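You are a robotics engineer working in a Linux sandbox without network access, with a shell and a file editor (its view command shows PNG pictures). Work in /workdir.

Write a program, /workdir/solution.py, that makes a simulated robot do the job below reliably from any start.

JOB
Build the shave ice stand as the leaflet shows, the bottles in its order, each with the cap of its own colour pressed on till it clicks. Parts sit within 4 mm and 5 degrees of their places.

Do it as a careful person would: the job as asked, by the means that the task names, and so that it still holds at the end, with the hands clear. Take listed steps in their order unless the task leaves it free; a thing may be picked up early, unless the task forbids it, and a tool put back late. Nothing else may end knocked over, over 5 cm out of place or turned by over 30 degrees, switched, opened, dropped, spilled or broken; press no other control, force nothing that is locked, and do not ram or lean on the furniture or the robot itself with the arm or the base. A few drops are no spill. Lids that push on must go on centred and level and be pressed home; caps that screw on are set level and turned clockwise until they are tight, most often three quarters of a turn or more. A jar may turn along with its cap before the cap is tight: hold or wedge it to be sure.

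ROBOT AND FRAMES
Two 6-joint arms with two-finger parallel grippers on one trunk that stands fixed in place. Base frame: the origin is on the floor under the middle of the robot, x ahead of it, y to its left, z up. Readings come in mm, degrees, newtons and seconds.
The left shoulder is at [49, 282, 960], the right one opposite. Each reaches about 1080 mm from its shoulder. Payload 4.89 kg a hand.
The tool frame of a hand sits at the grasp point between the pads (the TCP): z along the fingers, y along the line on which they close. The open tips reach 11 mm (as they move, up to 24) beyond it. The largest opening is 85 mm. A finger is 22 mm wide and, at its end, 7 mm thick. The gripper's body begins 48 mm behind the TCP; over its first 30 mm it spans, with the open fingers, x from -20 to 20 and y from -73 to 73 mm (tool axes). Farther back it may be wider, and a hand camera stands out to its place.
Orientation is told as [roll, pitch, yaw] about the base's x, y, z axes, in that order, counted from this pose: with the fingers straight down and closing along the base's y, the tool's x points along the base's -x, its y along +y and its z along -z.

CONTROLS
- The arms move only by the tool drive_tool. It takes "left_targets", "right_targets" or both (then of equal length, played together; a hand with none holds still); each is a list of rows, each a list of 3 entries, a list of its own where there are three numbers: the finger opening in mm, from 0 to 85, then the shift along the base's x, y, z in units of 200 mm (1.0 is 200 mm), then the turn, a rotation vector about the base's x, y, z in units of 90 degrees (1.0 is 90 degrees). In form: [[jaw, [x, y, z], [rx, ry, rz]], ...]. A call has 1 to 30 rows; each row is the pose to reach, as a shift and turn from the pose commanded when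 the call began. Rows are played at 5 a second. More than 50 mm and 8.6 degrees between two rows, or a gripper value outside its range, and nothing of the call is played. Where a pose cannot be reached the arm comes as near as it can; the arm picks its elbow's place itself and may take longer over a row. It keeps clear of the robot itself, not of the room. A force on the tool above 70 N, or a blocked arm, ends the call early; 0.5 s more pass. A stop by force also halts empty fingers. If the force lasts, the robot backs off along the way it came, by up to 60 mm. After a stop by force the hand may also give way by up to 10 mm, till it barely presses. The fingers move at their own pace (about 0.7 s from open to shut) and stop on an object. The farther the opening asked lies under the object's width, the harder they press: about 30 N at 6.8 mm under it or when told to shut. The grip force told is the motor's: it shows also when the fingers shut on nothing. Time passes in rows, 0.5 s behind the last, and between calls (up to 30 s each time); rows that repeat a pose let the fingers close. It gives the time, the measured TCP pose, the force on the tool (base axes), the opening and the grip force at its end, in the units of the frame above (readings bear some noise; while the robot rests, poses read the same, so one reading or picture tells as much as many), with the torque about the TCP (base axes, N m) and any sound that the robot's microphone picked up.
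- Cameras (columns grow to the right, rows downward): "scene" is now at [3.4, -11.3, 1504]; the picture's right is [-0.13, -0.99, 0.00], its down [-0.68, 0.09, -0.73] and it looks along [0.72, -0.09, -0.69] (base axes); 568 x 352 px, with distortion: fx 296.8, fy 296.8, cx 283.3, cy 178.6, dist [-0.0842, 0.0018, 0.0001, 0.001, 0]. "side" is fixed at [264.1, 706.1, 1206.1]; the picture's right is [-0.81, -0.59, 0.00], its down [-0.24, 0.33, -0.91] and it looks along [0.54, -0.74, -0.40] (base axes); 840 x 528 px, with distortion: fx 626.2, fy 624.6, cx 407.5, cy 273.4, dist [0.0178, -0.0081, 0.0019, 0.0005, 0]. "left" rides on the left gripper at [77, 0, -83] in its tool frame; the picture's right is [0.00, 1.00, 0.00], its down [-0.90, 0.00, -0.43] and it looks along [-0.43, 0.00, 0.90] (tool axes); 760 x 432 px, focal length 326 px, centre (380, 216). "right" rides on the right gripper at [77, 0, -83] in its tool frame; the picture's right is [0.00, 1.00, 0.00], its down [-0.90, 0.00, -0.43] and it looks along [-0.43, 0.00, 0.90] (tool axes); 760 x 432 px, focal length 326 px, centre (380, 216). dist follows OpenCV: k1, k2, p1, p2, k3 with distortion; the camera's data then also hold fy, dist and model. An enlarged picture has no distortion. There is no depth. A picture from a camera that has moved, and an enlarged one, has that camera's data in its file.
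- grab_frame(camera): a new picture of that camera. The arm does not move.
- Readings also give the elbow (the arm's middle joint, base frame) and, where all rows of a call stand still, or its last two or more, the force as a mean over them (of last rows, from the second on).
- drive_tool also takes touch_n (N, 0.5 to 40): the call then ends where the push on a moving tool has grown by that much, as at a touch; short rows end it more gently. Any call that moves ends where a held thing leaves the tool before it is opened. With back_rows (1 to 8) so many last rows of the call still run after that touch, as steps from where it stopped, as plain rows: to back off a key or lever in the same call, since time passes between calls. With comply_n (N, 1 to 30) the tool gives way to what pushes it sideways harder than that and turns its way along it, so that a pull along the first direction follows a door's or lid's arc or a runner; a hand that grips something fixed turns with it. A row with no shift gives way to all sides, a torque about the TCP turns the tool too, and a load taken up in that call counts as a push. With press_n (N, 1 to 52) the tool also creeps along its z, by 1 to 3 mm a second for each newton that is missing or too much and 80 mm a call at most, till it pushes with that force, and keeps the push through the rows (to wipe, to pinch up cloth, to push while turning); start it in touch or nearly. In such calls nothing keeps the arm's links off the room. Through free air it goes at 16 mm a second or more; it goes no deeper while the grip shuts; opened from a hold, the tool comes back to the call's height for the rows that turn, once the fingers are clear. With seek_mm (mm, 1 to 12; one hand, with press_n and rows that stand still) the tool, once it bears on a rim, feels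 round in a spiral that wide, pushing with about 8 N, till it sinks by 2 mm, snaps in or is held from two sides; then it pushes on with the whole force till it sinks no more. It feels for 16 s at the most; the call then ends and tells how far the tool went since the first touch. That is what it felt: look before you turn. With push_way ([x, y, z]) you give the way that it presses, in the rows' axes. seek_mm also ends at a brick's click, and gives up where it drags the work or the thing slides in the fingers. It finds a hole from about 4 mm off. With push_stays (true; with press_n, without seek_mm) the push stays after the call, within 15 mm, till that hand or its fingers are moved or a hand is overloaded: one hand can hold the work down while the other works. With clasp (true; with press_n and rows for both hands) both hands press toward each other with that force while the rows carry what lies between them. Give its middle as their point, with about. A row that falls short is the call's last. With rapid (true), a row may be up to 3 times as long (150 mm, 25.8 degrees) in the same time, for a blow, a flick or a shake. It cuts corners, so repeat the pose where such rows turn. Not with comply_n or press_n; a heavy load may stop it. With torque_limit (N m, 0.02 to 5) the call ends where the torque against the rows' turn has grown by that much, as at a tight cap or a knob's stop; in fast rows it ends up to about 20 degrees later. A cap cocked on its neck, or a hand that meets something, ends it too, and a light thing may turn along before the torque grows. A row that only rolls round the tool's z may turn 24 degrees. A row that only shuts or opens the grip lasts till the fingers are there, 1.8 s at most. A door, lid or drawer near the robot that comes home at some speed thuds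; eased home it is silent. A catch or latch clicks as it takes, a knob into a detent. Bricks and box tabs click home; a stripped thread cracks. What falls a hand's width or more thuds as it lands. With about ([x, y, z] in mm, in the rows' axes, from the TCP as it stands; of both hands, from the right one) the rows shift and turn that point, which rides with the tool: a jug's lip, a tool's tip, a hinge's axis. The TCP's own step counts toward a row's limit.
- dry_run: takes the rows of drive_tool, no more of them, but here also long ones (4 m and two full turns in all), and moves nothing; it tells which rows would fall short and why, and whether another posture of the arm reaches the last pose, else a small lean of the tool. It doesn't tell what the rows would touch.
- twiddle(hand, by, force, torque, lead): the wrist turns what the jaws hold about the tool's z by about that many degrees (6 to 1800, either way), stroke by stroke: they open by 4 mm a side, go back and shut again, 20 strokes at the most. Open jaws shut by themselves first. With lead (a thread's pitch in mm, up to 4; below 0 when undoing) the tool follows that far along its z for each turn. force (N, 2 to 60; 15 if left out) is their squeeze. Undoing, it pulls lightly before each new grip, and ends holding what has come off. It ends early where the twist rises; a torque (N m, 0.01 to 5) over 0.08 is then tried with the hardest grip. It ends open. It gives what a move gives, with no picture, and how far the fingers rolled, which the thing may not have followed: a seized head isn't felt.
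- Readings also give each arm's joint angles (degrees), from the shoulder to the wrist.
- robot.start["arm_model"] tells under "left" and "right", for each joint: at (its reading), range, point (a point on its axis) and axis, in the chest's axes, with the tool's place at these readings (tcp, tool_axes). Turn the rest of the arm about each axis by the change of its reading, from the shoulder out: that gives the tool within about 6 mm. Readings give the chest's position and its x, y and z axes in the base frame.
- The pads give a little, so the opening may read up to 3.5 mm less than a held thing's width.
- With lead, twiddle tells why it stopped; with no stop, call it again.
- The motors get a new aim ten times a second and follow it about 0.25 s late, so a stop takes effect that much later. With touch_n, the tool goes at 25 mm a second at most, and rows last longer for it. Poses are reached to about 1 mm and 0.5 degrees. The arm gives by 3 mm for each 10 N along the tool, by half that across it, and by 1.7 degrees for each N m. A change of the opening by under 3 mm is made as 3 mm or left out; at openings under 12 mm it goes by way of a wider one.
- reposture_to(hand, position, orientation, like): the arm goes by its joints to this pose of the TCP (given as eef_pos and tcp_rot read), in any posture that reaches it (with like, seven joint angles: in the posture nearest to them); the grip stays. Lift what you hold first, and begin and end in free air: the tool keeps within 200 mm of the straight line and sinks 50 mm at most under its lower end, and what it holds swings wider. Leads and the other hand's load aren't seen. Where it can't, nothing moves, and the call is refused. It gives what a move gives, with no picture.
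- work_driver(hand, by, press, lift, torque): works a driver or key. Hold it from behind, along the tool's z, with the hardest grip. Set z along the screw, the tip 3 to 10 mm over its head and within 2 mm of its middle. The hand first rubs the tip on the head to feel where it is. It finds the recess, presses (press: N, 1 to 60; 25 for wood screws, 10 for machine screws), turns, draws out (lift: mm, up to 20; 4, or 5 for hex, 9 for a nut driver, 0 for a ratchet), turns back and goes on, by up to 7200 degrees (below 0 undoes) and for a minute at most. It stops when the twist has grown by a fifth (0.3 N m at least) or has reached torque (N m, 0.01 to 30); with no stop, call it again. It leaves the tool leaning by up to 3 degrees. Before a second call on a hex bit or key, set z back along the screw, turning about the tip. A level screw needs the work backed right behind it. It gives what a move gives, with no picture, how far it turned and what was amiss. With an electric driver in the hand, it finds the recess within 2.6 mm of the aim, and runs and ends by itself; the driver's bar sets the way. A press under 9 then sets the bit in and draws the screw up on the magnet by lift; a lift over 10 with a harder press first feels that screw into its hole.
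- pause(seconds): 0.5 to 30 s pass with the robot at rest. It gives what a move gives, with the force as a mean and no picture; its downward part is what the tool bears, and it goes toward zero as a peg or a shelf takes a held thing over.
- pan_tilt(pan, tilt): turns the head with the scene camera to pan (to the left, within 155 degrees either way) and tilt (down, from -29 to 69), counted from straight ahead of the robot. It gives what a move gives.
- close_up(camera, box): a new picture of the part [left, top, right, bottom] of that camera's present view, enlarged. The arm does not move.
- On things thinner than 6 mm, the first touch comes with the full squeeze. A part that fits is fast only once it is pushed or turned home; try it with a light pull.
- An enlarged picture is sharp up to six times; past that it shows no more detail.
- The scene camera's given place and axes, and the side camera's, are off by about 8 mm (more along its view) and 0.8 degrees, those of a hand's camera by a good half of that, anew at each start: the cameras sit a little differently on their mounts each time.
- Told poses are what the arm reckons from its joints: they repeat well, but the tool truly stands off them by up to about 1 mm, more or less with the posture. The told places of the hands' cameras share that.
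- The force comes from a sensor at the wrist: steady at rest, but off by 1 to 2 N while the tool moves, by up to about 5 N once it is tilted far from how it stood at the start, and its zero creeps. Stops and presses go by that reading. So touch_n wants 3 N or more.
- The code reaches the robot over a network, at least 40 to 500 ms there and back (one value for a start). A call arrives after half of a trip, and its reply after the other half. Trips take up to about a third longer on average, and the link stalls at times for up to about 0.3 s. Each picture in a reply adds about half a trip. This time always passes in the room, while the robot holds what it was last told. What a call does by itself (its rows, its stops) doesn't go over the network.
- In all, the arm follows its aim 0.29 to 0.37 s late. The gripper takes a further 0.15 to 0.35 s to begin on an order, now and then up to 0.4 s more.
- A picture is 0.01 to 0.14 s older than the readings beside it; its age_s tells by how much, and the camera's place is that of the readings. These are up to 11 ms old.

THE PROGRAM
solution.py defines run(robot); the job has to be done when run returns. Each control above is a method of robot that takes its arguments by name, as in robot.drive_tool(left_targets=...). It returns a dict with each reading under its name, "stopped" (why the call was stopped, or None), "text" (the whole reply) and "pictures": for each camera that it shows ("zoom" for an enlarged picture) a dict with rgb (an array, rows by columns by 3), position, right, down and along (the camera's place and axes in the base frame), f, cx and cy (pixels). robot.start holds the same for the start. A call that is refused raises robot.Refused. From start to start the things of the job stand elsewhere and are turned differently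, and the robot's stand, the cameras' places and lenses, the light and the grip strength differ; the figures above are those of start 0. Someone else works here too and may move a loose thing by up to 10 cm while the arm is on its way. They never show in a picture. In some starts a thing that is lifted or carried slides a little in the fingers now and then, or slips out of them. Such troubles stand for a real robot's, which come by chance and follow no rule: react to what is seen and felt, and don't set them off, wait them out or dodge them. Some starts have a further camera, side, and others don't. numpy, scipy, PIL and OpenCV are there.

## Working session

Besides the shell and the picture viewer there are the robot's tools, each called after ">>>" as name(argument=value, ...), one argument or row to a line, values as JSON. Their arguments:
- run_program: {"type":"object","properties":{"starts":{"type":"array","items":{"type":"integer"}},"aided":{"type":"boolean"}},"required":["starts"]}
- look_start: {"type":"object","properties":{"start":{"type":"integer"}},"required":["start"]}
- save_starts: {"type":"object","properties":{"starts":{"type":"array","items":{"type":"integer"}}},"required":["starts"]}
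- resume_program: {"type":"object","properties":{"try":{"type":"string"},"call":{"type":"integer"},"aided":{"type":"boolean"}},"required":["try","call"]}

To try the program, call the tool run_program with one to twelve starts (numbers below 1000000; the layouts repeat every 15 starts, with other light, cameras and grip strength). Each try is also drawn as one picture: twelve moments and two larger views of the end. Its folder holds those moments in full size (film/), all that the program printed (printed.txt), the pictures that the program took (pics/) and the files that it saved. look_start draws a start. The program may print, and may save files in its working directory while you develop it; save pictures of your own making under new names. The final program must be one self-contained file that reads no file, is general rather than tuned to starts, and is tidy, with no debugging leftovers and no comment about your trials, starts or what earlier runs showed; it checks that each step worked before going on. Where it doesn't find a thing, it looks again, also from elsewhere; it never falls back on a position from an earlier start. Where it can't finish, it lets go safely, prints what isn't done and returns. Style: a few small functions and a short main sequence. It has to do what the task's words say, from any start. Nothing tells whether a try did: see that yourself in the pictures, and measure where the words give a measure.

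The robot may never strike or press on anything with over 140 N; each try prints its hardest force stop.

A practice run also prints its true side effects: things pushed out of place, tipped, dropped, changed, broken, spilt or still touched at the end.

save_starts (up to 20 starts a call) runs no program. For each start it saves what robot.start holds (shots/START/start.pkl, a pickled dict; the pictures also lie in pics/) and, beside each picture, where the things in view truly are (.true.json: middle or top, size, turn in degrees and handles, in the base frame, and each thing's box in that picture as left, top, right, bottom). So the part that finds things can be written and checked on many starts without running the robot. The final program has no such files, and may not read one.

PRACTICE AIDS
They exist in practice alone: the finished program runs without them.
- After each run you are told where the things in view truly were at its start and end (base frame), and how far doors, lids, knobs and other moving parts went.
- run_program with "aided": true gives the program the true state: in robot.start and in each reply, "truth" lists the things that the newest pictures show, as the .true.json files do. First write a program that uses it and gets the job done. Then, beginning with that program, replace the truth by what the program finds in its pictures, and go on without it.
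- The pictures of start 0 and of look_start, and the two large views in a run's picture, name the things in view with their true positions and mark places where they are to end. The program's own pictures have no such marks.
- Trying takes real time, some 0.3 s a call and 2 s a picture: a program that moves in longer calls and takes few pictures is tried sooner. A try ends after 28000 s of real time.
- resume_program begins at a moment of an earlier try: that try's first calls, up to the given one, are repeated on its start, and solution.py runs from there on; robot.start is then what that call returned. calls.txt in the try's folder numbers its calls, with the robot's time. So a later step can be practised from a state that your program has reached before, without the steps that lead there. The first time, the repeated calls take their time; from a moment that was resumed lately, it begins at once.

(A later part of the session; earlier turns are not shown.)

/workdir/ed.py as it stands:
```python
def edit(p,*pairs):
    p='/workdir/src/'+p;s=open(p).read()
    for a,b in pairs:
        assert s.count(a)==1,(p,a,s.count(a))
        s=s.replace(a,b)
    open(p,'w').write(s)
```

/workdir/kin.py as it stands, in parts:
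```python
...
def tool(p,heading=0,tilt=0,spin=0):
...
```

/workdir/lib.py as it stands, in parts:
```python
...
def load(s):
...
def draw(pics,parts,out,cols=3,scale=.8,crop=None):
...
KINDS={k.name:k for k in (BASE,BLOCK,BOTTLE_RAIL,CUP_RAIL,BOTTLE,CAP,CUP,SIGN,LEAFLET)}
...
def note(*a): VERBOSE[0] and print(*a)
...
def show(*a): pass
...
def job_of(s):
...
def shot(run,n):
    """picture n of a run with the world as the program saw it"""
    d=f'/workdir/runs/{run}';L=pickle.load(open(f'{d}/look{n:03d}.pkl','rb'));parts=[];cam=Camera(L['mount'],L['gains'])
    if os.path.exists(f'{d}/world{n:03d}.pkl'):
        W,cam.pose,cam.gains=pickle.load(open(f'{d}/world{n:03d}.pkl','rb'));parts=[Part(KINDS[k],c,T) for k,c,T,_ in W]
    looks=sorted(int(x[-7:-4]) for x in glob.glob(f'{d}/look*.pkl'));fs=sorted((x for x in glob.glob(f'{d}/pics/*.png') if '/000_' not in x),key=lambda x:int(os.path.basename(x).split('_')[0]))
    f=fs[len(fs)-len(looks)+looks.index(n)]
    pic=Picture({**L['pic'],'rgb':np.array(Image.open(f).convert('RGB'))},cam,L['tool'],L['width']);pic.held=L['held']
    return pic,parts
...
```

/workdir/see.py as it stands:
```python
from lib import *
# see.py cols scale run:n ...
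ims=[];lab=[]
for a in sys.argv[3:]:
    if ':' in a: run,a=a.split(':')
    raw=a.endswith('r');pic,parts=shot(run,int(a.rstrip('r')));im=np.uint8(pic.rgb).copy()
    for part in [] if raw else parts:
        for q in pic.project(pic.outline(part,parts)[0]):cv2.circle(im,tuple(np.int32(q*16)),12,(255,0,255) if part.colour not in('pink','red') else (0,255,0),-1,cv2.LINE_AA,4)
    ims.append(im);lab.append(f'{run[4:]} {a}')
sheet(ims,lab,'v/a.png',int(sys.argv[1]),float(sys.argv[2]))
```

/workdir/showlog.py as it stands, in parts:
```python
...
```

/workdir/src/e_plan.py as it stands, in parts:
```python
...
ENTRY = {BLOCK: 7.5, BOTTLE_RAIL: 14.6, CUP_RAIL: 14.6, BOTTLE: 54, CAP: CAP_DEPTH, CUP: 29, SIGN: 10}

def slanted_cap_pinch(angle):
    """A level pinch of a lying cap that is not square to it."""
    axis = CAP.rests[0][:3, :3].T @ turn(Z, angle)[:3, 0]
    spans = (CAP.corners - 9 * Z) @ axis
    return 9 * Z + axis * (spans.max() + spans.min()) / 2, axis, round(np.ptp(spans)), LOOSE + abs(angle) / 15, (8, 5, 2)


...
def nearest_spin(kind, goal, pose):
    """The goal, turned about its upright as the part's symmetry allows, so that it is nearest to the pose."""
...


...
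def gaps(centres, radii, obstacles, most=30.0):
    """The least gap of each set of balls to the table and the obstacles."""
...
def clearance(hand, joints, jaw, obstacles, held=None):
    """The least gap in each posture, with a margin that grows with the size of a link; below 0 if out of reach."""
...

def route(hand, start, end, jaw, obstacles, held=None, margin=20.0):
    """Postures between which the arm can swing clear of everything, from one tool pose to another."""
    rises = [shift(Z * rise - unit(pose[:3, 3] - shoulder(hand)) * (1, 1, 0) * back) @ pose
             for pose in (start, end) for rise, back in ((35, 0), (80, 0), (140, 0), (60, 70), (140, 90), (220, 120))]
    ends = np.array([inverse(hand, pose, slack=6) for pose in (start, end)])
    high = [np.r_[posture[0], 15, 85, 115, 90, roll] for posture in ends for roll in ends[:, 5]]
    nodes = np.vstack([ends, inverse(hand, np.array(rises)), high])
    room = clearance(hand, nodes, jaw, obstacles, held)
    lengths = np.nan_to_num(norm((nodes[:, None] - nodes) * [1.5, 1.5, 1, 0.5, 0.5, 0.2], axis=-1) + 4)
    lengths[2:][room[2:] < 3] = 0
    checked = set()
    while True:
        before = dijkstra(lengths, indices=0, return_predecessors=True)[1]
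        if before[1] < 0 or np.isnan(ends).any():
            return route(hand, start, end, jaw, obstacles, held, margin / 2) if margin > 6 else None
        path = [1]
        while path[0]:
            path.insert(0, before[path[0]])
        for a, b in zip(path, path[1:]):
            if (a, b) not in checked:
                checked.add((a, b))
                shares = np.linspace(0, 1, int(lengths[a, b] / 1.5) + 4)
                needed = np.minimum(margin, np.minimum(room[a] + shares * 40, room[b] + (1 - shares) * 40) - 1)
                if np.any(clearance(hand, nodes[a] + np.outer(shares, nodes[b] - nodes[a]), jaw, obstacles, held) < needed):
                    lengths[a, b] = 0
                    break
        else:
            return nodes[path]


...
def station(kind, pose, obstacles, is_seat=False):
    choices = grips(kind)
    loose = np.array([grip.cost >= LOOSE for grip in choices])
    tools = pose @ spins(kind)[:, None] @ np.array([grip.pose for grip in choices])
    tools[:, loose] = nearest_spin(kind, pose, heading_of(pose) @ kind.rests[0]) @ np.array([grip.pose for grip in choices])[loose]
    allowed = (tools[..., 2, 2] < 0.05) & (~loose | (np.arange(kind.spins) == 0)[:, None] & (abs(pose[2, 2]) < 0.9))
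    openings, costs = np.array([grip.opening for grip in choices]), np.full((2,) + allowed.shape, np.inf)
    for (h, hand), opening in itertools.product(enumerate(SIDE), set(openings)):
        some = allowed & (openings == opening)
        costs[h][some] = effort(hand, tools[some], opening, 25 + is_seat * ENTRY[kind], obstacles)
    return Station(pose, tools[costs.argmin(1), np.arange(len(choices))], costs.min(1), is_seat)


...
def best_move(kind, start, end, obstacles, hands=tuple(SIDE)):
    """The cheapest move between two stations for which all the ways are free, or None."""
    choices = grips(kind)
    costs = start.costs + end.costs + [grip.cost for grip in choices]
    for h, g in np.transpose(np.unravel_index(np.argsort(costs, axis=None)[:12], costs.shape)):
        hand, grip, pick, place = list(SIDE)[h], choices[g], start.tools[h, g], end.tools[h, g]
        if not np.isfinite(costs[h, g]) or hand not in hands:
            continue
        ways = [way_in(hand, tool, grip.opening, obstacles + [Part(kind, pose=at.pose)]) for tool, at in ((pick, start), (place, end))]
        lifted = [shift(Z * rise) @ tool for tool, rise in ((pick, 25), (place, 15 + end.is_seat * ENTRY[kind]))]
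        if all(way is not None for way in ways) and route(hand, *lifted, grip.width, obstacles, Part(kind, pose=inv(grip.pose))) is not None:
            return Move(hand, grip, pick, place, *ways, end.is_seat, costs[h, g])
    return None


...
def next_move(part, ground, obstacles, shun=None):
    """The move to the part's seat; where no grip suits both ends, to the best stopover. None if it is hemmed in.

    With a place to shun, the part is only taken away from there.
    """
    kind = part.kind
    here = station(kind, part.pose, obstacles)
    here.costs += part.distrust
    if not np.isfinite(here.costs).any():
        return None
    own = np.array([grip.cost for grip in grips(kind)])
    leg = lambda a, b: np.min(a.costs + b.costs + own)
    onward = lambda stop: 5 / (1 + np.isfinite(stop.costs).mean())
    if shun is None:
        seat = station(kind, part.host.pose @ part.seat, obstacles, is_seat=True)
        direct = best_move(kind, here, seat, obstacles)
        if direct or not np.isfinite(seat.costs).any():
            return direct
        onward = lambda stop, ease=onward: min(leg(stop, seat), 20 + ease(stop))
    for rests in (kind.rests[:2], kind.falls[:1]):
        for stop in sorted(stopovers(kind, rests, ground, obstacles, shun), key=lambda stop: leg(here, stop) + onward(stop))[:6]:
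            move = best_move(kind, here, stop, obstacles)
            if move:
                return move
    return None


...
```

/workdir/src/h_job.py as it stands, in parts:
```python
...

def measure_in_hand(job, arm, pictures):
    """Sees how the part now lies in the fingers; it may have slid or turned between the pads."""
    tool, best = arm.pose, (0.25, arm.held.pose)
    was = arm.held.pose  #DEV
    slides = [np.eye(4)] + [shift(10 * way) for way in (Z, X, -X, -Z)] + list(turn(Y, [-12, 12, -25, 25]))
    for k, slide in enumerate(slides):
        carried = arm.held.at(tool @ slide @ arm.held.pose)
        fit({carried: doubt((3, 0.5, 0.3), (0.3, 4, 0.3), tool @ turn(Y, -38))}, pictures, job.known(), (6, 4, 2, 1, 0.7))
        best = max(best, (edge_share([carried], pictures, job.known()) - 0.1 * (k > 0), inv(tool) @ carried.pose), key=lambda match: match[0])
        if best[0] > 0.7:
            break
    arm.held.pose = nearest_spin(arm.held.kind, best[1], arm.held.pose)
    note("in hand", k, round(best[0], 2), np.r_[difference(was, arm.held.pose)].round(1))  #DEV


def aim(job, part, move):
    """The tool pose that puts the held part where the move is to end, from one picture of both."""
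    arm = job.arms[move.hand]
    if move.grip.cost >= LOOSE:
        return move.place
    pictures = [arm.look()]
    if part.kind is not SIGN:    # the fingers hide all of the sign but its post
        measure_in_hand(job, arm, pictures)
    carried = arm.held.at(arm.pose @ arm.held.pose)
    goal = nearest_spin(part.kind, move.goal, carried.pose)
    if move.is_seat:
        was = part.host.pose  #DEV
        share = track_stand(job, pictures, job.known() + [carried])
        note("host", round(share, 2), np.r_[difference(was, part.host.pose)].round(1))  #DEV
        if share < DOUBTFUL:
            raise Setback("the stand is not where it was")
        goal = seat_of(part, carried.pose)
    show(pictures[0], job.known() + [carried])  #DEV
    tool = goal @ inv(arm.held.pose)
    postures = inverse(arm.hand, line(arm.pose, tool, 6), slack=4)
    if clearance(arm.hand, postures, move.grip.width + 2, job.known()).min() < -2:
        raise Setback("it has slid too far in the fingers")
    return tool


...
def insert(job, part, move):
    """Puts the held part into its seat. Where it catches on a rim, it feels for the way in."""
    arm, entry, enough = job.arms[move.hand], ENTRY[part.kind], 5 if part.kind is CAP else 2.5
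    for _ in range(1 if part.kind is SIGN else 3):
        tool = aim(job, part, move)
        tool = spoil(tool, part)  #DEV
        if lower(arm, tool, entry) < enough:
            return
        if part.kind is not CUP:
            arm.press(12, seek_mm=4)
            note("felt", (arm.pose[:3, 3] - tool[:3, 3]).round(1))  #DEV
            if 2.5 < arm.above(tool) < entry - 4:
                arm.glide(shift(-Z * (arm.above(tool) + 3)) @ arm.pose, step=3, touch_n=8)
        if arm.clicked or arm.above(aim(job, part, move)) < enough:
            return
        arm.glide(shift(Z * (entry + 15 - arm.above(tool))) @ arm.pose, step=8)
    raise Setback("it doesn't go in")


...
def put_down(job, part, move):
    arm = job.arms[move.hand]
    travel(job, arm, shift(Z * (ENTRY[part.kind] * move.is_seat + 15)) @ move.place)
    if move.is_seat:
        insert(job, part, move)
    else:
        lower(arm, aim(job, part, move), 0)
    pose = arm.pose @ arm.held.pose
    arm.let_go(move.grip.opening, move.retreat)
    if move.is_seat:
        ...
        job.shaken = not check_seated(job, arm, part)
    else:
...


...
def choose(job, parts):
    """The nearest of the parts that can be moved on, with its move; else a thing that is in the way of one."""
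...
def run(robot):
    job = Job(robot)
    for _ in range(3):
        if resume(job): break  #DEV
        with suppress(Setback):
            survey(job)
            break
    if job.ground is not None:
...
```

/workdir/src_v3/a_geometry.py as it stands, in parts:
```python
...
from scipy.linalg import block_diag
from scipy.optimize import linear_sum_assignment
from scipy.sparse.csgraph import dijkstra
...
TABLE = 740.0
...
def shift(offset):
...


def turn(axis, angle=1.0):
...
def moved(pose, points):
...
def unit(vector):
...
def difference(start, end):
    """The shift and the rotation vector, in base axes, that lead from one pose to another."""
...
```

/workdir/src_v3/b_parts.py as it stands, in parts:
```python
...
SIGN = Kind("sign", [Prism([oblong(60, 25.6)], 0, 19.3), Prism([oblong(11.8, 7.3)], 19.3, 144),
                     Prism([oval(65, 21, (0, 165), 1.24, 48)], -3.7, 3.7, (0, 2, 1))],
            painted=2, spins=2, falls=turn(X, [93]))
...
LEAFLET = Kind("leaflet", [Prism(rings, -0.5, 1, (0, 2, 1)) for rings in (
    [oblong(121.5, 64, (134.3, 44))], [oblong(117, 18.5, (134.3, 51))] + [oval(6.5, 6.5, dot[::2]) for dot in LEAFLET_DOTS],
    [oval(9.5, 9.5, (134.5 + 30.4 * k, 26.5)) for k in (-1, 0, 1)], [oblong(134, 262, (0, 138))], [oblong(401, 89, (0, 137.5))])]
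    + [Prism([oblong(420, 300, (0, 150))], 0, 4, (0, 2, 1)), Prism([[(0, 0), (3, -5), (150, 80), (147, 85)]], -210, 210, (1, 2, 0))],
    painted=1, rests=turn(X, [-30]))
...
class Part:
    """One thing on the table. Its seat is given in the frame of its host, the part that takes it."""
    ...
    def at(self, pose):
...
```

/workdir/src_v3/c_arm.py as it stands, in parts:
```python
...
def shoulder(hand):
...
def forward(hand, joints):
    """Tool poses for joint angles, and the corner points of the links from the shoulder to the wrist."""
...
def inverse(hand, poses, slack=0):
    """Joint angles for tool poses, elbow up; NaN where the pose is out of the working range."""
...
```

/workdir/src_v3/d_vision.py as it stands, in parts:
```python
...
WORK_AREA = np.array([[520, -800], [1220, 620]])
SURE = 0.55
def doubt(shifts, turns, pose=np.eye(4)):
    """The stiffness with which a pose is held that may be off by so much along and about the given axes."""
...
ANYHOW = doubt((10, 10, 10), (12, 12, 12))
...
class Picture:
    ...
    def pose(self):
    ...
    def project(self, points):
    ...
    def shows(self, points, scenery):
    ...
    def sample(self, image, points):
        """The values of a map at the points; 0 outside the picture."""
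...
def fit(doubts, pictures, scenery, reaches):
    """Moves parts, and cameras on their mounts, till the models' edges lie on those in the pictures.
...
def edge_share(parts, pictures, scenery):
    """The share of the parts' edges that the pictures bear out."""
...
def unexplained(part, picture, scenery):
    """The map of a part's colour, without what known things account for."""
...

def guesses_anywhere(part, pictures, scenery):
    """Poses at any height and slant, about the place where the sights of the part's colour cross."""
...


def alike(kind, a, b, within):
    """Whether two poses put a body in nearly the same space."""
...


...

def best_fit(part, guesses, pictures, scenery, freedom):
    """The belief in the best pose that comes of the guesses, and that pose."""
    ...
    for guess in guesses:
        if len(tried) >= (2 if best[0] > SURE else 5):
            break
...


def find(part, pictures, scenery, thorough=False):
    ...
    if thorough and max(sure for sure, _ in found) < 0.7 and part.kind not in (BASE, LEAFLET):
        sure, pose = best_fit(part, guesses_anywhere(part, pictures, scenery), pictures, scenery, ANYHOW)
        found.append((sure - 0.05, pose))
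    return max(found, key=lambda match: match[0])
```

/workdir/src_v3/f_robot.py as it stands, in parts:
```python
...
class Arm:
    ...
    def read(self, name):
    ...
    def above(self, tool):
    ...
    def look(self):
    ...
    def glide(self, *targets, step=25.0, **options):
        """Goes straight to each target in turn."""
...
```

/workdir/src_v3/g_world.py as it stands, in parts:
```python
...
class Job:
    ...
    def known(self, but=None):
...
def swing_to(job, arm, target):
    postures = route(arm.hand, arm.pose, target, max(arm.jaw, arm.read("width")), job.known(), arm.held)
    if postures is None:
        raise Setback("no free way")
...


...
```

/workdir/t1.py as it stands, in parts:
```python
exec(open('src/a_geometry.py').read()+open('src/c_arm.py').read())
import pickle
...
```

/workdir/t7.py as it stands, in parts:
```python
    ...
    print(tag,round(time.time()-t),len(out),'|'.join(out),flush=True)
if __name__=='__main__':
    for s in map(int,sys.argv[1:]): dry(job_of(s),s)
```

```bash
cd /workdir && export OMP_NUM_THREADS=1 OPENBLAS_NUM_THREADS=1; python see.py 3 0.66 012_start45:339r 341r 343r 345r 347r 357r 011_start48:366r 368r 370r 374r 380r 382r
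```

```text
(no output)
```

View /workdir/v/a.png

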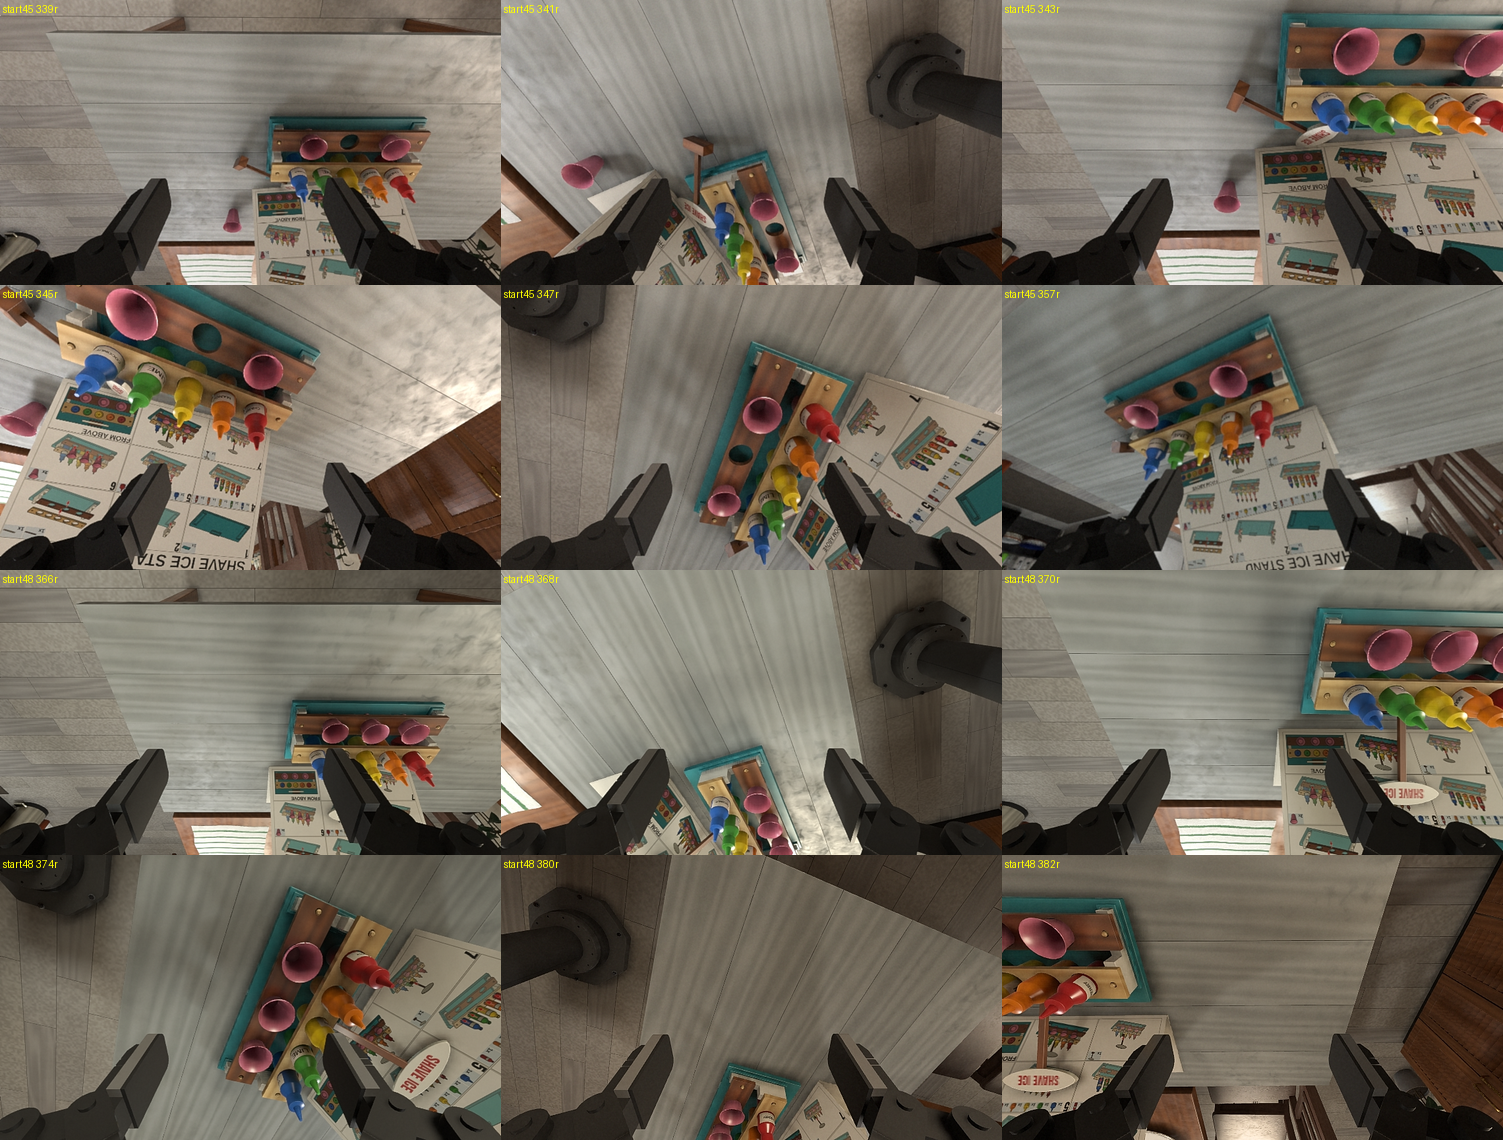

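```bash
cd /workdir && cat > t12.py <<'E'
from lib import *
def dry(job,tag):
    t=time.time();out=[]
    for n in range(45):
        waiting=next((parts for step in job.steps if (parts:=[p for p in step if not p.done])),[])
        if not waiting:break
        p,m=choose(job,waiting)
        if m is None:
            out.append('STUCK')
            for p in waiting:p.pose,p.done=p.host.pose@p.seat,True
            continue
        held=p.at(inv(m.grip.pose))
        R=route(m.hand,shift(Z*28)@m.pick,shift(Z*(15+m.is_seat*ENTRY[p.kind]))@m.place,m.grip.width,job.known(p),held)
        if R is None: out.append('none')
        else:
            J=np.vstack([np.linspace(a,b,30) for a,b in zip(R,R[1:])]);T=forward(m.hand,J)[0]@held.pose
            h=moved(T,p.kind.corners)[...,2].min(1)-TABLE;L=np.r_[0,norm(np.diff(T[:,:3,3],axis=0),axis=1)]
            out.append(f"{p.kind.name[:3]}{'' if m.is_seat else '~'} {h.max():.0f}/{L.sum():.0f}");H.append((h.max(),(h*L).sum()/L.sum(),L.sum()))
        p.pose,p.done=m.goal,m.is_seat
    print(tag,round(time.time()-t),len(out),'|'.join(out),flush=True)
H=[]
for s in map(int,sys.argv[1:]): dry(job_of(s),s)
H=np.array(H);print('max height pct',np.percentile(H[:,0],[50,75,90,100]),'mean h',H[:,1].mean(),'len',H[:,2].mean())
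E
export OMP_NUM_THREADS=1 OPENBLAS_NUM_THREADS=1; python t12.py 0 3 6 > v/o1 & python t12.py 10 13 14 > v/o2; wait; cat v/o1 v/o2
```

```text
0 62 20 end 74/269|end 179/605|thr 126/361|fiv 167/451|bot 225/663|bot 168/358|bot 305/881|bot 225/622|bot 168/391|cap 282/795|cap 282/594|cap 222/339|cap~ 108/338|cap 282/552|cap 282/593|cup 121/628|cup 248/754|sig~ 235/1010|cup 248/674|sig 181/665
3 57 20 end~ 28/26|end 108/624|end 99/175|thr 126/312|fiv 166/533|bot 168/489|bot 305/806|bot 108/306|bot 168/304|bot 225/625|cap 221/563|cap 281/604|cap 281/655|cap 281/697|cap~ 168/672|cap 361/828|cup 96/392|cup 168/781|cup 201/700|sig 108/400
6 68 20 end 63/431|end 108/221|thr 126/270|fiv 166/587|bot 168/611|bot 120/360|bot 120/321|bot 165/406|bot 305/706|cap 222/413|cap 282/633|cap 282/779|cap 282/727|cap~ 88/350|cap 282/604|cup 121/628|cup 201/731|sig~ 235/1034|cup 201/540|sig 181/673
max height pct [179.94 256.11 281.72 361.43] mean h 123.14670114022412 len 550.9935905734457
10 113 21 end 63/442|sig~ 95/247|end 308/1002|thr 318/734|fiv 167/429|bot 108/331|bot 146/355|bot 168/551|bot 168/512|bot 165/456|cap 222/401|cap 222/657|cap 282/681|cap~ 95/665|cap 282/527|cap~ 248/788|cap 282/479|cup 201/436|cup 281/953|cup 248/749|sig 181/556
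13 16 18 end 98/190|end 168/697|thr 125/309|fiv 150/395|bot 168/339|bot 305/701|bot 170/760|bot 168/396|bot 165/673|cap 176/369|cap 221/409|cap 281/564|cap 201/580|cap 221/592|cup 95/402|cup 120/765|cup 200/732|sig 120/396
14 59 19 end 98/291|end 108/595|thr 125/294|fiv 166/501|bot 269/835|bot 225/520|bot 225/548|bot 225/721|bot 168/416|cap 201/398|cap 221/577|cap 281/598|cap 221/412|cap~ 168/756|cap 281/517|cup 95/403|cup 200/741|cup 200/749|sig 107/396
max height pct [178.56 224.69 281.49 317.76] mean h 123.14096837730922 len 542.8174579946121
```

```bash
cd /workdir && python - <<'E'
from ed import edit
edit('e_plan.py',('''def route(hand, start, end, jaw, obstacles, held=None, margin=20.0):
    """Postures between which the arm can swing clear of everything, from one tool pose to another."""
    rises = [shift(Z * rise - unit(pose[:3, 3] - shoulder(hand)) * (1, 1, 0) * back) @ pose
             for pose in (start, end) for rise, back in ((35, 0), (80, 0), (140, 0), (60, 70), (140, 90), (220, 120))]
    ends = np.array([inverse(hand, pose, slack=6) for pose in (start, end)])
    high = [np.r_[posture[0], 15, 85, 115, 90, roll] for posture in ends for roll in ends[:, 5]]
    nodes = np.vstack([ends, inverse(hand, np.array(rises)), high])
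    room = clearance(hand, nodes, jaw, obstacles, held)
    lengths = np.nan_to_num(norm((nodes[:, None] - nodes) * [1.5, 1.5, 1, 0.5, 0.5, 0.2], axis=-1) + 4)
    lengths[2:][room[2:] < 3] = 0
''','''def waypoints(hand, ends, loaded):
    """Postures by which a way between two others may lead. For a load there are many low ones."""
    poses = forward(hand, np.linspace(*ends, 5))[0]
    drawn = lambda pose, rise, back: shift(Z * rise - unit(pose[:3, 3] - shoulder(hand)) * (1, 1, 0) * back) @ pose
    found = [drawn(pose, *step) for pose in poses[::4] for step in ((35, 0), (80, 0), (140, 0), (60, 70), (140, 90), (220, 120))]
    for pose, rise, back in itertools.product(poses, range(5, 190, 25), (0, 60)) if loaded else ():
        found.append(drawn(pose, poses[::4, 2, 3].min() + rise - pose[2, 3], back))
    high = [np.r_[posture[0], 15, 85, 115, 90, roll] for posture in ends for roll in ends[:, 5]]
    return np.vstack([inverse(hand, np.array(found)), high])


def route(hand, start, end, jaw, obstacles, held=None, margin=20.0):
    """Postures between which the arm can swing clear of everything, from one tool pose to another. A load is kept low."""
    ends = np.array([inverse(hand, pose, slack=6) for pose in (start, end)])
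    if np.isnan(ends).any():
        return None
    nodes = np.vstack([ends, waypoints(hand, ends, held is not None)])
    room = clearance(hand, nodes, jaw, obstacles, held)
    usable = (room > 0.6 * margin) | (np.arange(len(nodes)) < 2)
    nodes, room = nodes[usable], room[usable]
    heights = (forward(hand, nodes)[0][:, 2, 3] - TABLE) * (held is not None)
    lengths = norm((nodes[:, None] - nodes) * [1.5, 1.5, 1, 0.5, 0.5, 0.2], axis=-1) + 4
    dearness = 1 + ((heights[:, None] + heights) / 300) ** 2
'''),('''dijkstra(lengths, indices=0''','''dijkstra(lengths * dearness, indices=0'''),
('''        if before[1] < 0 or np.isnan(ends).any():''','''        if before[1] < 0:'''))
E
export OMP_NUM_THREADS=1 OPENBLAS_NUM_THREADS=1; python t12.py 0 3 6 > v/o1 & python t12.py 10 13 14 > v/o2; wait; cat v/o1 v/o2
```

```text
0 182 20 end 83/254|end 106/464|thr 131/307|fiv 132/340|bot 108/526|bot 133/275|bot 158/702|bot 183/520|bot 133/327|cap 190/649|cap 177/331|cap 177/260|cap~ 95/271|cap 177/377|cap 186/435|cup 108/573|cup 183/576|sig~ 170/741|cup 248/679|sig 207/540
3 189 20 end~ 28/26|end 83/554|end 58/121|thr 82/276|fiv 180/440|bot 109/381|bot 183/635|bot 133/276|bot 132/212|bot 208/588|cap 176/519|cap 190/475|cap 181/498|cap 195/579|cap~ 50/441|cap 180/601|cup 96/392|cup 208/758|cup 208/601|sig 108/331
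6 174 20 end 58/426|end 83/159|thr 82/231|fiv 155/468|bot 158/554|bot 133/322|bot 133/293|bot 183/383|bot 305/726|cap 177/310|cap 177/349|cap 177/466|cap 177/572|cap~ 70/324|cap 195/381|cup 108/576|cup 133/499|sig~ 195/777|cup 183/481|sig 207/546
max height pct [163.91 182.92 207.21 305.32] mean h 95.97314598063666 len 444.88471371998617
10 280 21 end 63/442|sig~ 68/189|end 259/766|thr 207/519|fiv 157/324|bot 108/331|bot 158/306|bot 158/449|bot 158/470|bot 158/430|cap 190/358|cap 177/487|cap 195/465|cap~ 95/584|cap 190/355|cap~ 195/633|cap 177/298|cup 107/300|cup 208/718|cup 208/594|sig 181/415
13 109 18 end 83/169|end 101/583|thr 81/277|fiv 131/371|bot 133/258|bot 158/519|bot 165/716|bot 133/287|bot 183/647|cap 176/376|cap 187/344|cap 183/415|cap 183/551|cap 177/501|cup 108/398|cup 107/634|cup 182/664|sig 82/323
14 151 19 end 58/262|end 106/511|thr 81/258|fiv 156/426|bot 137/598|bot 133/390|bot 134/463|bot 208/650|bot 182/343|cap 183/360|cap 183/408|cap 195/464|cap 177/352|cap~ 143/653|cap 176/291|cup 108/399|cup 108/592|cup 108/521|sig 57/313
max height pct [158.02 182.79 194.96 258.55] mean h 96.82891309108632 len 443.4403839675247
```

```bash
cd /workdir && python - <<'E'
from ed import edit
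edit('e_plan.py',('def waypoints(hand, ends, loaded):','def waypoints(hand, ends, low):'),
('''For a load there are many low ones."""''','''Low ones stay well behind the table's edge."""'''),
('''    for pose, rise, back in itertools.product(poses, range(5, 190, 25), (0, 60)) if loaded else ():
        found.append(drawn(pose, poses[::4, 2, 3].min() + rise - pose[2, 3], back))
''','''    for pose, rise, back in itertools.product(poses, range(5, 190, 25), (0, 60, 130)) if low else ():
        if back == 0 or pose[0, 3] - back > 680:
            found.append(drawn(pose, poses[::4, 2, 3].min() + rise - pose[2, 3], back))
'''),
('def route(hand, start, end, jaw, obstacles, held=None, margin=20.0):','def route(hand, start, end, jaw, obstacles, held, low=False, margin=20.0):'),
(' to another. A load is kept low."""',' to another."""'),
('waypoints(hand, ends, held is not None)','waypoints(hand, ends, low)'),
('- TABLE) * (held is not None)','- TABLE) * low'),
('obstacles, held, margin / 2)','obstacles, held, low, margin / 2)'),
('''    leg = lambda a, b: np.min(a.costs + b.costs + own)
''','''    leg = lambda a, b: np.min(a.costs + b.costs + own) + norm(a.pose[:3, 3] - b.pose[:3, 3]) / 300
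'''))
edit('g_world.py',("job.known(), arm.held)\n    if postures","job.known(), arm.held, low=bool(arm.held))\n    if postures"))
s=open('t12.py').read().replace("job.known(p),held)","job.known(p),held,True)");open('t12.py','w').write(s)
E
export OMP_NUM_THREADS=1 OPENBLAS_NUM_THREADS=1; python t12.py 0 3 6 > v/o1 & python t12.py 10 13 14 > v/o2; wait; cat v/o1 v/o2
```

```text
0 127 20 end 83/254|end 106/464|thr 131/307|fiv 132/340|bot 108/526|bot 133/275|bot 158/702|bot 183/520|bot 133/327|cap 190/649|cap 177/331|cap 177/260|cap~ 95/271|cap 177/377|cap 186/435|cup 108/573|cup 108/531|sig~ 67/221|cup 133/476|sig 182/513
3 123 20 end~ 28/26|end 83/554|end 58/121|thr 82/283|fiv 180/440|bot 108/384|bot 133/570|bot 133/276|bot 132/212|bot 208/588|cap 176/519|cap 190/475|cap 181/498|cap 176/591|cap~ 93/532|cap 176/342|cup 96/392|cup 133/657|cup 208/601|sig 108/331
6 116 20 end 58/426|end 83/159|thr 82/231|fiv 155/468|bot 133/595|bot 133/322|bot 133/293|bot 183/383|bot 305/726|cap 177/310|cap 177/386|cap 184/449|cap 177/572|cap~ 70/324|cap 195/407|cup 108/576|cup 133/499|sig~ 50/286|cup 108/491|sig 182/530
max height pct [132.78 176.94 186.08 305.32] mean h 86.16558755373363 len 419.597296734761
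10 207 21 end 63/442|sig~ 68/189|end 259/766|thr 206/519|fiv 157/324|bot 108/331|bot 158/306|bot 158/449|bot 158/470|bot 158/430|cap 190/358|cap 177/487|cap 195/465|cap~ 70/299|cap 190/544|cap~ 120/582|cap 177/298|cup 107/300|cup 108/646|cup 208/594|sig 181/415
13 72 18 end 83/169|end 101/583|thr 81/277|fiv 131/371|bot 133/258|bot 158/519|bot 158/736|bot 133/287|bot 183/647|cap 176/376|cap 187/344|cap 190/506|cap 176/603|cap 177/501|cup 108/398|cup 107/634|cup 182/664|sig 82/323
14 104 19 end 58/262|end 106/511|thr 81/258|fiv 156/426|bot 108/551|bot 108/392|bot 134/463|bot 208/777|bot 182/343|cap 176/398|cap 176/497|cap 195/464|cap 177/352|cap~ 70/405|cap 195/443|cup 108/399|cup 108/592|cup 108/521|sig 57/313
max height pct [157.63 180.18 194.94 258.55] mean h 89.41604325911304 len 444.426752663692
```

```bash
cd /workdir && cat > t13.py <<'E'
from lib import *
for d in sorted(sum((glob.glob(f'runs/{a}*') for a in sys.argv[1:]),[])):
    run=d[5:]
    for f in sorted(glob.glob(d+'/look*.pkl')):
        n=int(f[-7:-4]);L=pickle.load(open(f,'rb'))
        if not L['held'] or not os.path.exists(f'{d}/world{n:03d}.pkl'):continue
        pic,parts=shot(run,n);parts=parts[:-1];held=Part(KINDS[L['held'][0]],L['held'][1],L['held'][2]);tool=L['tool']
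        if held.kind is SIGN and norm((tool@held.pose)[:2,3]-parts[0].pose[:2,3])<90:continue
        snug,loose=doubt((3,.5,.3),(.3,4,.3),tool@turn(Y,-38)),doubt((6,.5,6),(.3,8,.3),tool)
        R=[]
        for k,(drop,tilt) in enumerate([(0,0)]+list(itertools.product((0,7,14),(0,-12,12)))):
            c=held.at(shift(-drop*Z)@tool@turn(Y,tilt)@held.pose)
            fit({c:loose if k else snug},[pic],parts,(6,4,2,1,.7));R.append((edge_share([c],[pic],parts),k,c.pose))
        b=max(R[1:],key=lambda r:r[0]);ref=tool@held.pose
        mid=lambda T:np.r_[moved(T,held.kind.middle)-moved(ref,held.kind.middle),(tool[:3,1]@difference(nearest_spin(held.kind,ref,T),T)[1])].round(1)
        print(run,n,held.kind.name.replace(' ','_'),round(R[0][0],2),round(b[0],2),round(b[0]-R[0][0],2),b[1],mid(R[0][2]),mid(b[2]),flush=True)
E
export OMP_NUM_THREADS=1 OPENBLAS_NUM_THREADS=1; python t13.py 011 012 > v/o1 & python t13.py 010 > v/o2; wait; cat v/o1 v/o2 | wc -l; cat v/o1 v/o2 | awk '$6>0.025' | sed -E 's/ +/ /g' | sort -k6 -n -r | head -50
```

```text
308
011_start44 36 end_block 0.62 0.97 0.34 2 [ 0.5 -0.9 0. 1.7] [ 1.6 -0.2 -15.4 1. ]
011_start44 32 end_block 0.68 0.97 0.3 8 [ -3.3 -0.3 -2.9 -13.5] [ 0.5 -0.3 -18.8 -0.1]
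010_start40 477 cup 0.71 0.87 0.15 5 [ 0.8 -1. -1. -2.4] [ 3. 1. -0.9 -2.4]
010_start41 647 cup 0.77 0.88 0.11 5 [-0.1 -0. -2.6 0.9] [ 3.4 0.2 -2.6 0.9]
011_start45 426 cup 0.77 0.87 0.1 3 [-0.1 -0.2 -1.4 1.6] [ 3.2 0.7 -1.5 1.7]
010_start42 233 cap 0.78 0.88 0.1 4 [ 0.3 -0.8 -1.4 -2.1] [ 4.9 0.7 -0.5 1.3]
011_start45 86 bottle 0.83 0.91 0.08 2 [ 0.3 0.6 0.2 -0.6] [-2. 1.9 0.6 -3.6]
010_start40 62 end_block 0.87 0.95 0.08 5 [-0.3 0.5 1.8 0.2] [-1. 2.4 2.1 0.4]
011_start55 157 bottle 0.86 0.91 0.04 1 [ 0.1 0.2 0.2 -0.1] [-2.1 1.2 0.9 -2.7]
011_start43 414 cup 0.64 0.67 0.04 1 [-0. 0.1 0.3 0. ] [-3. -0.4 0.3 -0. ]
011_start43 412 cup 0.61 0.65 0.04 1 [-0.1 -0.5 -0.1 -0.1] [ 2.2 -0.8 -0.1 -0.1]
011_start51 261 cap 0.93 0.96 0.03 3 [ 0.2 -0.5 -0.8 -2.3] [-0.4 -0.7 -0.8 -2.1]
011_start45 200 cap 0.91 0.94 0.03 1 [ 0.4 -0.4 0.2 0.6] [ 0.5 -0.8 -0.5 0.3]
011_start43 424 cup 0.66 0.69 0.03 2 [ 0. 0.3 -0.3 0.2] [ 3.5 -0.3 -0.3 0.2]
011_start43 420 cup 0.64 0.66 0.03 1 [-0.2 0.7 0.3 0. ] [-2.7 0.2 0.3 0. ]
011_start43 228 cap 0.91 0.94 0.03 6 [ 0.6 -0. 0.2 0.1] [0.6 0. 0.2 0.2]
011_start43 116 bottle 0.89 0.92 0.03 2 [-0.5 -0.8 0.4 -1.5] [-0.5 -0.8 3.3 -1.9]
010_start42 321 cup 0.79 0.81 0.03 5 [-0.1 -0.2 -0.5 -0.3] [ 0.1 -0.1 -1. -0.3]
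010_start41 376 cap 0.94 0.97 0.03 1 [ 0.4 -0.7 0.6 -0.5] [ 1.9 -0.3 1. -0.5]
010_start40 158 bottle 0.86 0.9 0.03 2 [-0.4 0.1 0.4 -0.2] [-2.7 1.3 1.3 -3. ]
010_start37 292 cup 0.81 0.84 0.03 4 [-0.4 0.2 -1. -0.4] [-0.1 -0. -1.8 -0.3]
010_start36 330 cup 0.82 0.85 0.03 3 [ 0.8 -0.2 -1.1 0.6] [ 1.1 -0. -1.5 0.6]
010_start35 141 bottle 0.9 0.93 0.03 5 [-0.1 -0.6 -0.5 -2.6] [ 1.2 -1.7 -1.4 -1.3]
010_start33 309 cup 0.8 0.83 0.03 8 [ 0.2 0.8 -1.4 0.1] [ 0.5 1.1 -1.6 0.1]
010_start33 296 cup 0.8 0.83 0.03 1 [-0.3 0.1 -1. -0.1] [ 0.3 0.3 -1.3 0.7]
010_start33 283 cup 0.79 0.81 0.03 4 [ 0.7 0.6 -0.5 -0.1] [ 1.3 0.6 -1.7 -0.1]
```

```bash
cd /workdir && python - <<'E'
from ed import edit
s=open('src/h_job.py').read()
a=s.index('def measure_in_hand');b=s.index('def aim(')
s=s[:a]+'''def measure_in_hand(job, arm, pictures):
    """Sees how the part now lies in the fingers; it may have slid down or turned between the pads."""
    tool, best = arm.pose, (0.25, arm.held.pose)
    was = arm.held.pose  #DEV
    snug, loose = doubt((3, 0.5, 0.3), (0.3, 4, 0.3), tool @ turn(Y, -38)), doubt((6, 0.5, 6), (0.3, 8, 0.3), tool)
    for k, (tilt, drop) in enumerate([(0, 0), *itertools.product((0, -12, 12, -25, 25), (0, 8, 16))]):
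        carried = arm.held.at(shift(-drop * Z) @ tool @ turn(Y, tilt) @ arm.held.pose)
        fit({carried: loose if k else snug}, pictures, job.known(), (6, 4, 2, 1, 0.7))
        share = edge_share([carried], pictures, job.known()) - 0.07 * (k > 0)
        best = max(best, (share, inv(tool) @ carried.pose), key=lambda match: match[0])
        if best[0] > 0.86:
            break
    arm.held.pose = nearest_spin(arm.held.kind, best[1], arm.held.pose)
    note("in hand", k, round(best[0], 2), np.r_[difference(was, arm.held.pose)].round(1))  #DEV
    show(pictures[0], job.known() + [arm.held.at(tool @ arm.held.pose)])  #DEV


'''+s[b:]
open('src/h_job.py','w').write(s)
edit('h_job.py',('''    if part.kind is not SIGN:    # the fingers hide all of the sign but its post
''','''    if not (part.kind is SIGN and move.is_seat):
'''),
('''    for _ in range(1 if part.kind is SIGN else 3):
        tool = aim''','''    for _ in range(3):
        if part.kind is SIGN:    # lower down, the bottles hide its foot
            measure_in_hand(job, arm, [arm.look()])
            arm.glide(shift(Z * (entry + 20)) @ move.goal @ inv(arm.held.pose), step=10)
        tool = aim'''),
("arm.glide(shift(Z * (entry + 15 - arm.above(tool))) @ arm.pose, step=8)","arm.glide(shift(Z * (standoff(part.kind, True) - arm.above(tool))) @ arm.pose, step=8)"),
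("shift(Z * (ENTRY[part.kind] * move.is_seat + 15)) @ move.place","shift(Z * standoff(part.kind, move.is_seat)) @ move.place"))
edit('e_plan.py',("(place, 15 + end.is_seat * ENTRY[kind])","(place, standoff(kind, end.is_seat))"),
('''def slanted_cap_pinch''','''def standoff(kind, is_seat):
    """How high above its place a carried part stops to be looked at."""
    return 22 + is_seat * (ENTRY[kind] + 33 * (kind is SIGN))


def slanted_cap_pinch'''),
("25 + is_seat * ENTRY[kind], obstacles","standoff(kind, is_seat) + 3, obstacles"))
s=open('src/d_vision.py').read()
a=s.index('def guesses_anywhere');b=s.index('def alike')
s=s[:a]+'''def sights(part, pictures, scenery):
    """For each picture the map of a part's colour, without known things and without what is printed on the leaflet."""
    tints = [unexplained(part, picture, [other for other in scenery if other.kind is not LEAFLET]) for picture in pictures]
    for leaflet in (other for other in scenery if other.kind is LEAFLET):
        sheet = moved(leaflet.pose, np.mgrid[-210:210:2, -1:0, 0:300:2].reshape(3, -1).T)
        shades = np.ma.array([picture.sample(tint, sheet) for picture, tint in zip(pictures, tints)],
                             mask=[~picture.shows(sheet, []) for picture in pictures])
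        inked = sheet[np.ma.median(shades, axis=0).filled(0) > 0.2]
        for picture, tint in zip(pictures, tints):
            for pixel in picture.project(inked[picture.shows(inked, [])]):
                cv2.circle(tint, np.int32(pixel + 0.5), 3, 0, -1)
    return [cv2.GaussianBlur(tint, (0, 0), 1.5) for tint in tints]


def crossing_sights(pictures, tints, low, high, cell):
    """A grid of points, and how many sights of the colour meet at each."""
    grid = np.moveaxis(np.mgrid[tuple(slice(a, b, cell) for a, b in zip(low, high))], 0, -1)
    total, most = np.zeros((2, *grid.shape[:3]), np.float32)
    for picture, tint in zip(pictures, tints):
        votes = np.array([picture.sample(tint, layer) for layer in grid.reshape(len(grid), -1, 3)]).reshape(total.shape)
        total, most = total + votes, np.maximum(most, votes)
    return grid, total - most


def swarm(kind, grid, votes, scenery):
    """Random poses that climb to where the part's colour is seen and nothing else is. Best first."""
    random, cell, skin = np.random.default_rng(0), grid[1, 0, 0, 0] - grid[0, 0, 0, 0], kind.skin[:70]
    solid = np.float32([np.clip(-gaps(layer[..., None, :], 0, scenery, 1.0) - 1, 0, 6) for layer in grid])
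    weights = np.float64(votes * (solid == 0)).ravel() ** 3 + 1e-12
    poses = shift(random.choice(grid.reshape(-1, 3), 4000, p=weights / weights.sum()))
    poses = poses @ turn(Rotation.random(4000, random).as_rotvec(degrees=True)) @ shift(-random.choice(skin, 4000))
    read = lambda volume, points: map_coordinates(volume, np.moveaxis((points - grid[0, 0, 0]) / cell, -1, 0), order=1, mode="nearest").mean(-1)
    for reach in (2, 1.3, 0.8, 0.5):
        blurred = gaussian_filter(np.sqrt(votes / max(votes.max(), 1)), reach * 0.7)
        merit = lambda poses: read(blurred, moved(poses, skin)) - read(solid, moved(poses, kind.cloud[:70])) / 3
        scores = merit(poses)
        for _ in range(int(16 / reach)):
            pivots = shift(random.choice(skin, len(poses)))
            steps = random.normal(size=(len(poses), 6)) * random.random((len(poses), 1)) * reach
            tries = poses @ pivots @ shift(steps[:, :3] * cell) @ turn(steps[:, 3:] * 10) @ inv(pivots)
            gains = merit(tries) - scores
            poses[gains > 0], scores = tries[gains > 0], scores + np.maximum(gains, 0)
        poses = poses[np.argsort(-scores)[:len(poses) // 2]]
    return list(poses)


def guesses_anywhere(part, pictures, scenery):
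    """Poses at any height and slant, about the two places where most sights of the part's colour meet."""
    tints, radius, found = sights(part, pictures, scenery), part.kind.radius, []
    grid, votes = crossing_sights(pictures, tints, [*WORK_AREA[0], TABLE + 4], [*WORK_AREA[1], TABLE + 170], 7)
    votes = gaussian_filter(votes ** 2, 1)
    for _ in range(2):
        peak = grid[np.unravel_index(votes.argmax(), votes.shape)]
        if votes.max() > 0.05:
            box = [(peak + way * 2 * radius).clip([0, -1000, TABLE - 10], [1500, 1000, TABLE + 220]) for way in (-1, 1)]
            found.append(swarm(part.kind, *crossing_sights(pictures, tints, *box, np.clip(radius / 20, 2, 6)), scenery))
        votes[norm(grid - peak, axis=-1) < 2 * radius] = 0
    return found


'''+s[b:]
open('src/d_vision.py','w').write(s)
edit('d_vision.py',("def best_fit(part, guesses, pictures, scenery, freedom):","def best_fit(part, guesses, pictures, scenery, freedom, tries=5):"),
("(2 if best[0] > SURE else 5)","(0.4 * tries if best[0] > SURE else tries)"),
('''        sure, pose = best_fit(part, guesses_anywhere(part, pictures, scenery), pictures, scenery, ANYHOW)
        found.append((sure - 0.05, pose))
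''','''        for guesses in guesses_anywhere(part, pictures, scenery):
            sure, pose = best_fit(part, guesses, pictures, scenery, ANYHOW, tries=20)
            found.append((sure - 0.05, pose))
'''))
edit('a_geometry.py',("from scipy.optimize","from scipy.ndimage import gaussian_filter, map_coordinates\nfrom scipy.optimize"))
E
cat > t14.py <<'E'
from lib import *
# t14.py run first_pic count kind colour : search a missing part in a review's pictures
def review_pics(run,first,count):
    ns=sorted(int(x[-7:-4]) for x in glob.glob(f'runs/{run}/look*.pkl'));ns=ns[ns.index(first):][:count]
    S=[shot(run,n) for n in ns];return [s[0] for s in S],S[0][1]
if __name__=='__main__':
    run,first,count=sys.argv[1],int(sys.argv[2]),int(sys.argv[3]);pics,parts=review_pics(run,first,count)
    part=Part(KINDS[sys.argv[4]],sys.argv[5]);t=time.time()
    if len(sys.argv)>6: parts=[p for p in parts if not(p.kind is part.kind and p.colour==part.colour)]
    G=guesses_anywhere(part,pics,parts);print('guess time',time.time()-t)
    best=(0,None)
    for g in G:
        print([ (moved(p,part.kind.middle).round(),p[:3,2].round(1)) for p in g[:3]]);t=time.time()
        r=best_fit(part,g,pics,parts,ANYHOW,20);print(round(r[0],2),r[1] is not None and (moved(r[1],part.kind.middle).round(),r[1][:3,2].round(2)),time.time()-t)
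        best=max(best,r,key=lambda m:m[0])
    if best[1] is not None: draw(pics[:10],[part.at(best[1])],'v/a.png',5,.8,crop=(moved(best[1],part.kind.middle),part.kind.radius*1.3))
E
export OMP_NUM_THREADS=1 OPENBLAS_NUM_THREADS=1; python t14.py 011_start48 366 10 sign brown > v/o1 2>&1 & python t14.py 012_start45 339 10 sign brown > v/o2 2>&1; wait; cat v/o1 v/o2
```

```text
guess time 3.811311721801758
[(array([1173., -370.,  838.]), array([-0.7,  0.6,  0.4])), (array([1178., -361.,  838.]), array([-0.6,  0.7,  0.4])), (array([1171., -365.,  839.]), array([-0.6,  0.7,  0.4]))]
0.44 (array([1175., -372.,  827.]), array([-0.57,  0.74,  0.36])) 6.777683258056641
[(array([1035.,  219., 1026.]), array([-0., -0., -1.])), (array([1033.,  219., 1053.]), array([-0., -0.,  1.])), (array([1043.,  219., 1041.]), array([ 0. , -0.1,  1. ]))]
0.4 (array([1025.,  214.,  999.]), array([-0.58, -0.15,  0.8 ])) 3.040513753890991
guess time 3.9621896743774414
[(array([1214., -349.,  880.]), array([1. , 0.1, 0.1])), (array([1209., -350.,  878.]), array([ 1. ,  0.1, -0. ])), (array([1216., -353.,  878.]), array([1., 0., 0.]))]
0.8 (array([ 928., -273.,  778.]), array([0.43, 0.9 , 0.1 ])) 3.3621811866760254
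[(array([1044.,  215., 1061.]), array([-0.2,  0.1,  1. ])), (array([1147.,  213.,  971.]), array([ 1. ,  0.1, -0.3])), (array([1074.,  205., 1051.]), array([-0. , -0.1,  1. ]))]
0.42 (array([1047.,  221.,  986.]), array([-0.38, -0.13, -0.91])) 2.289259433746338
```

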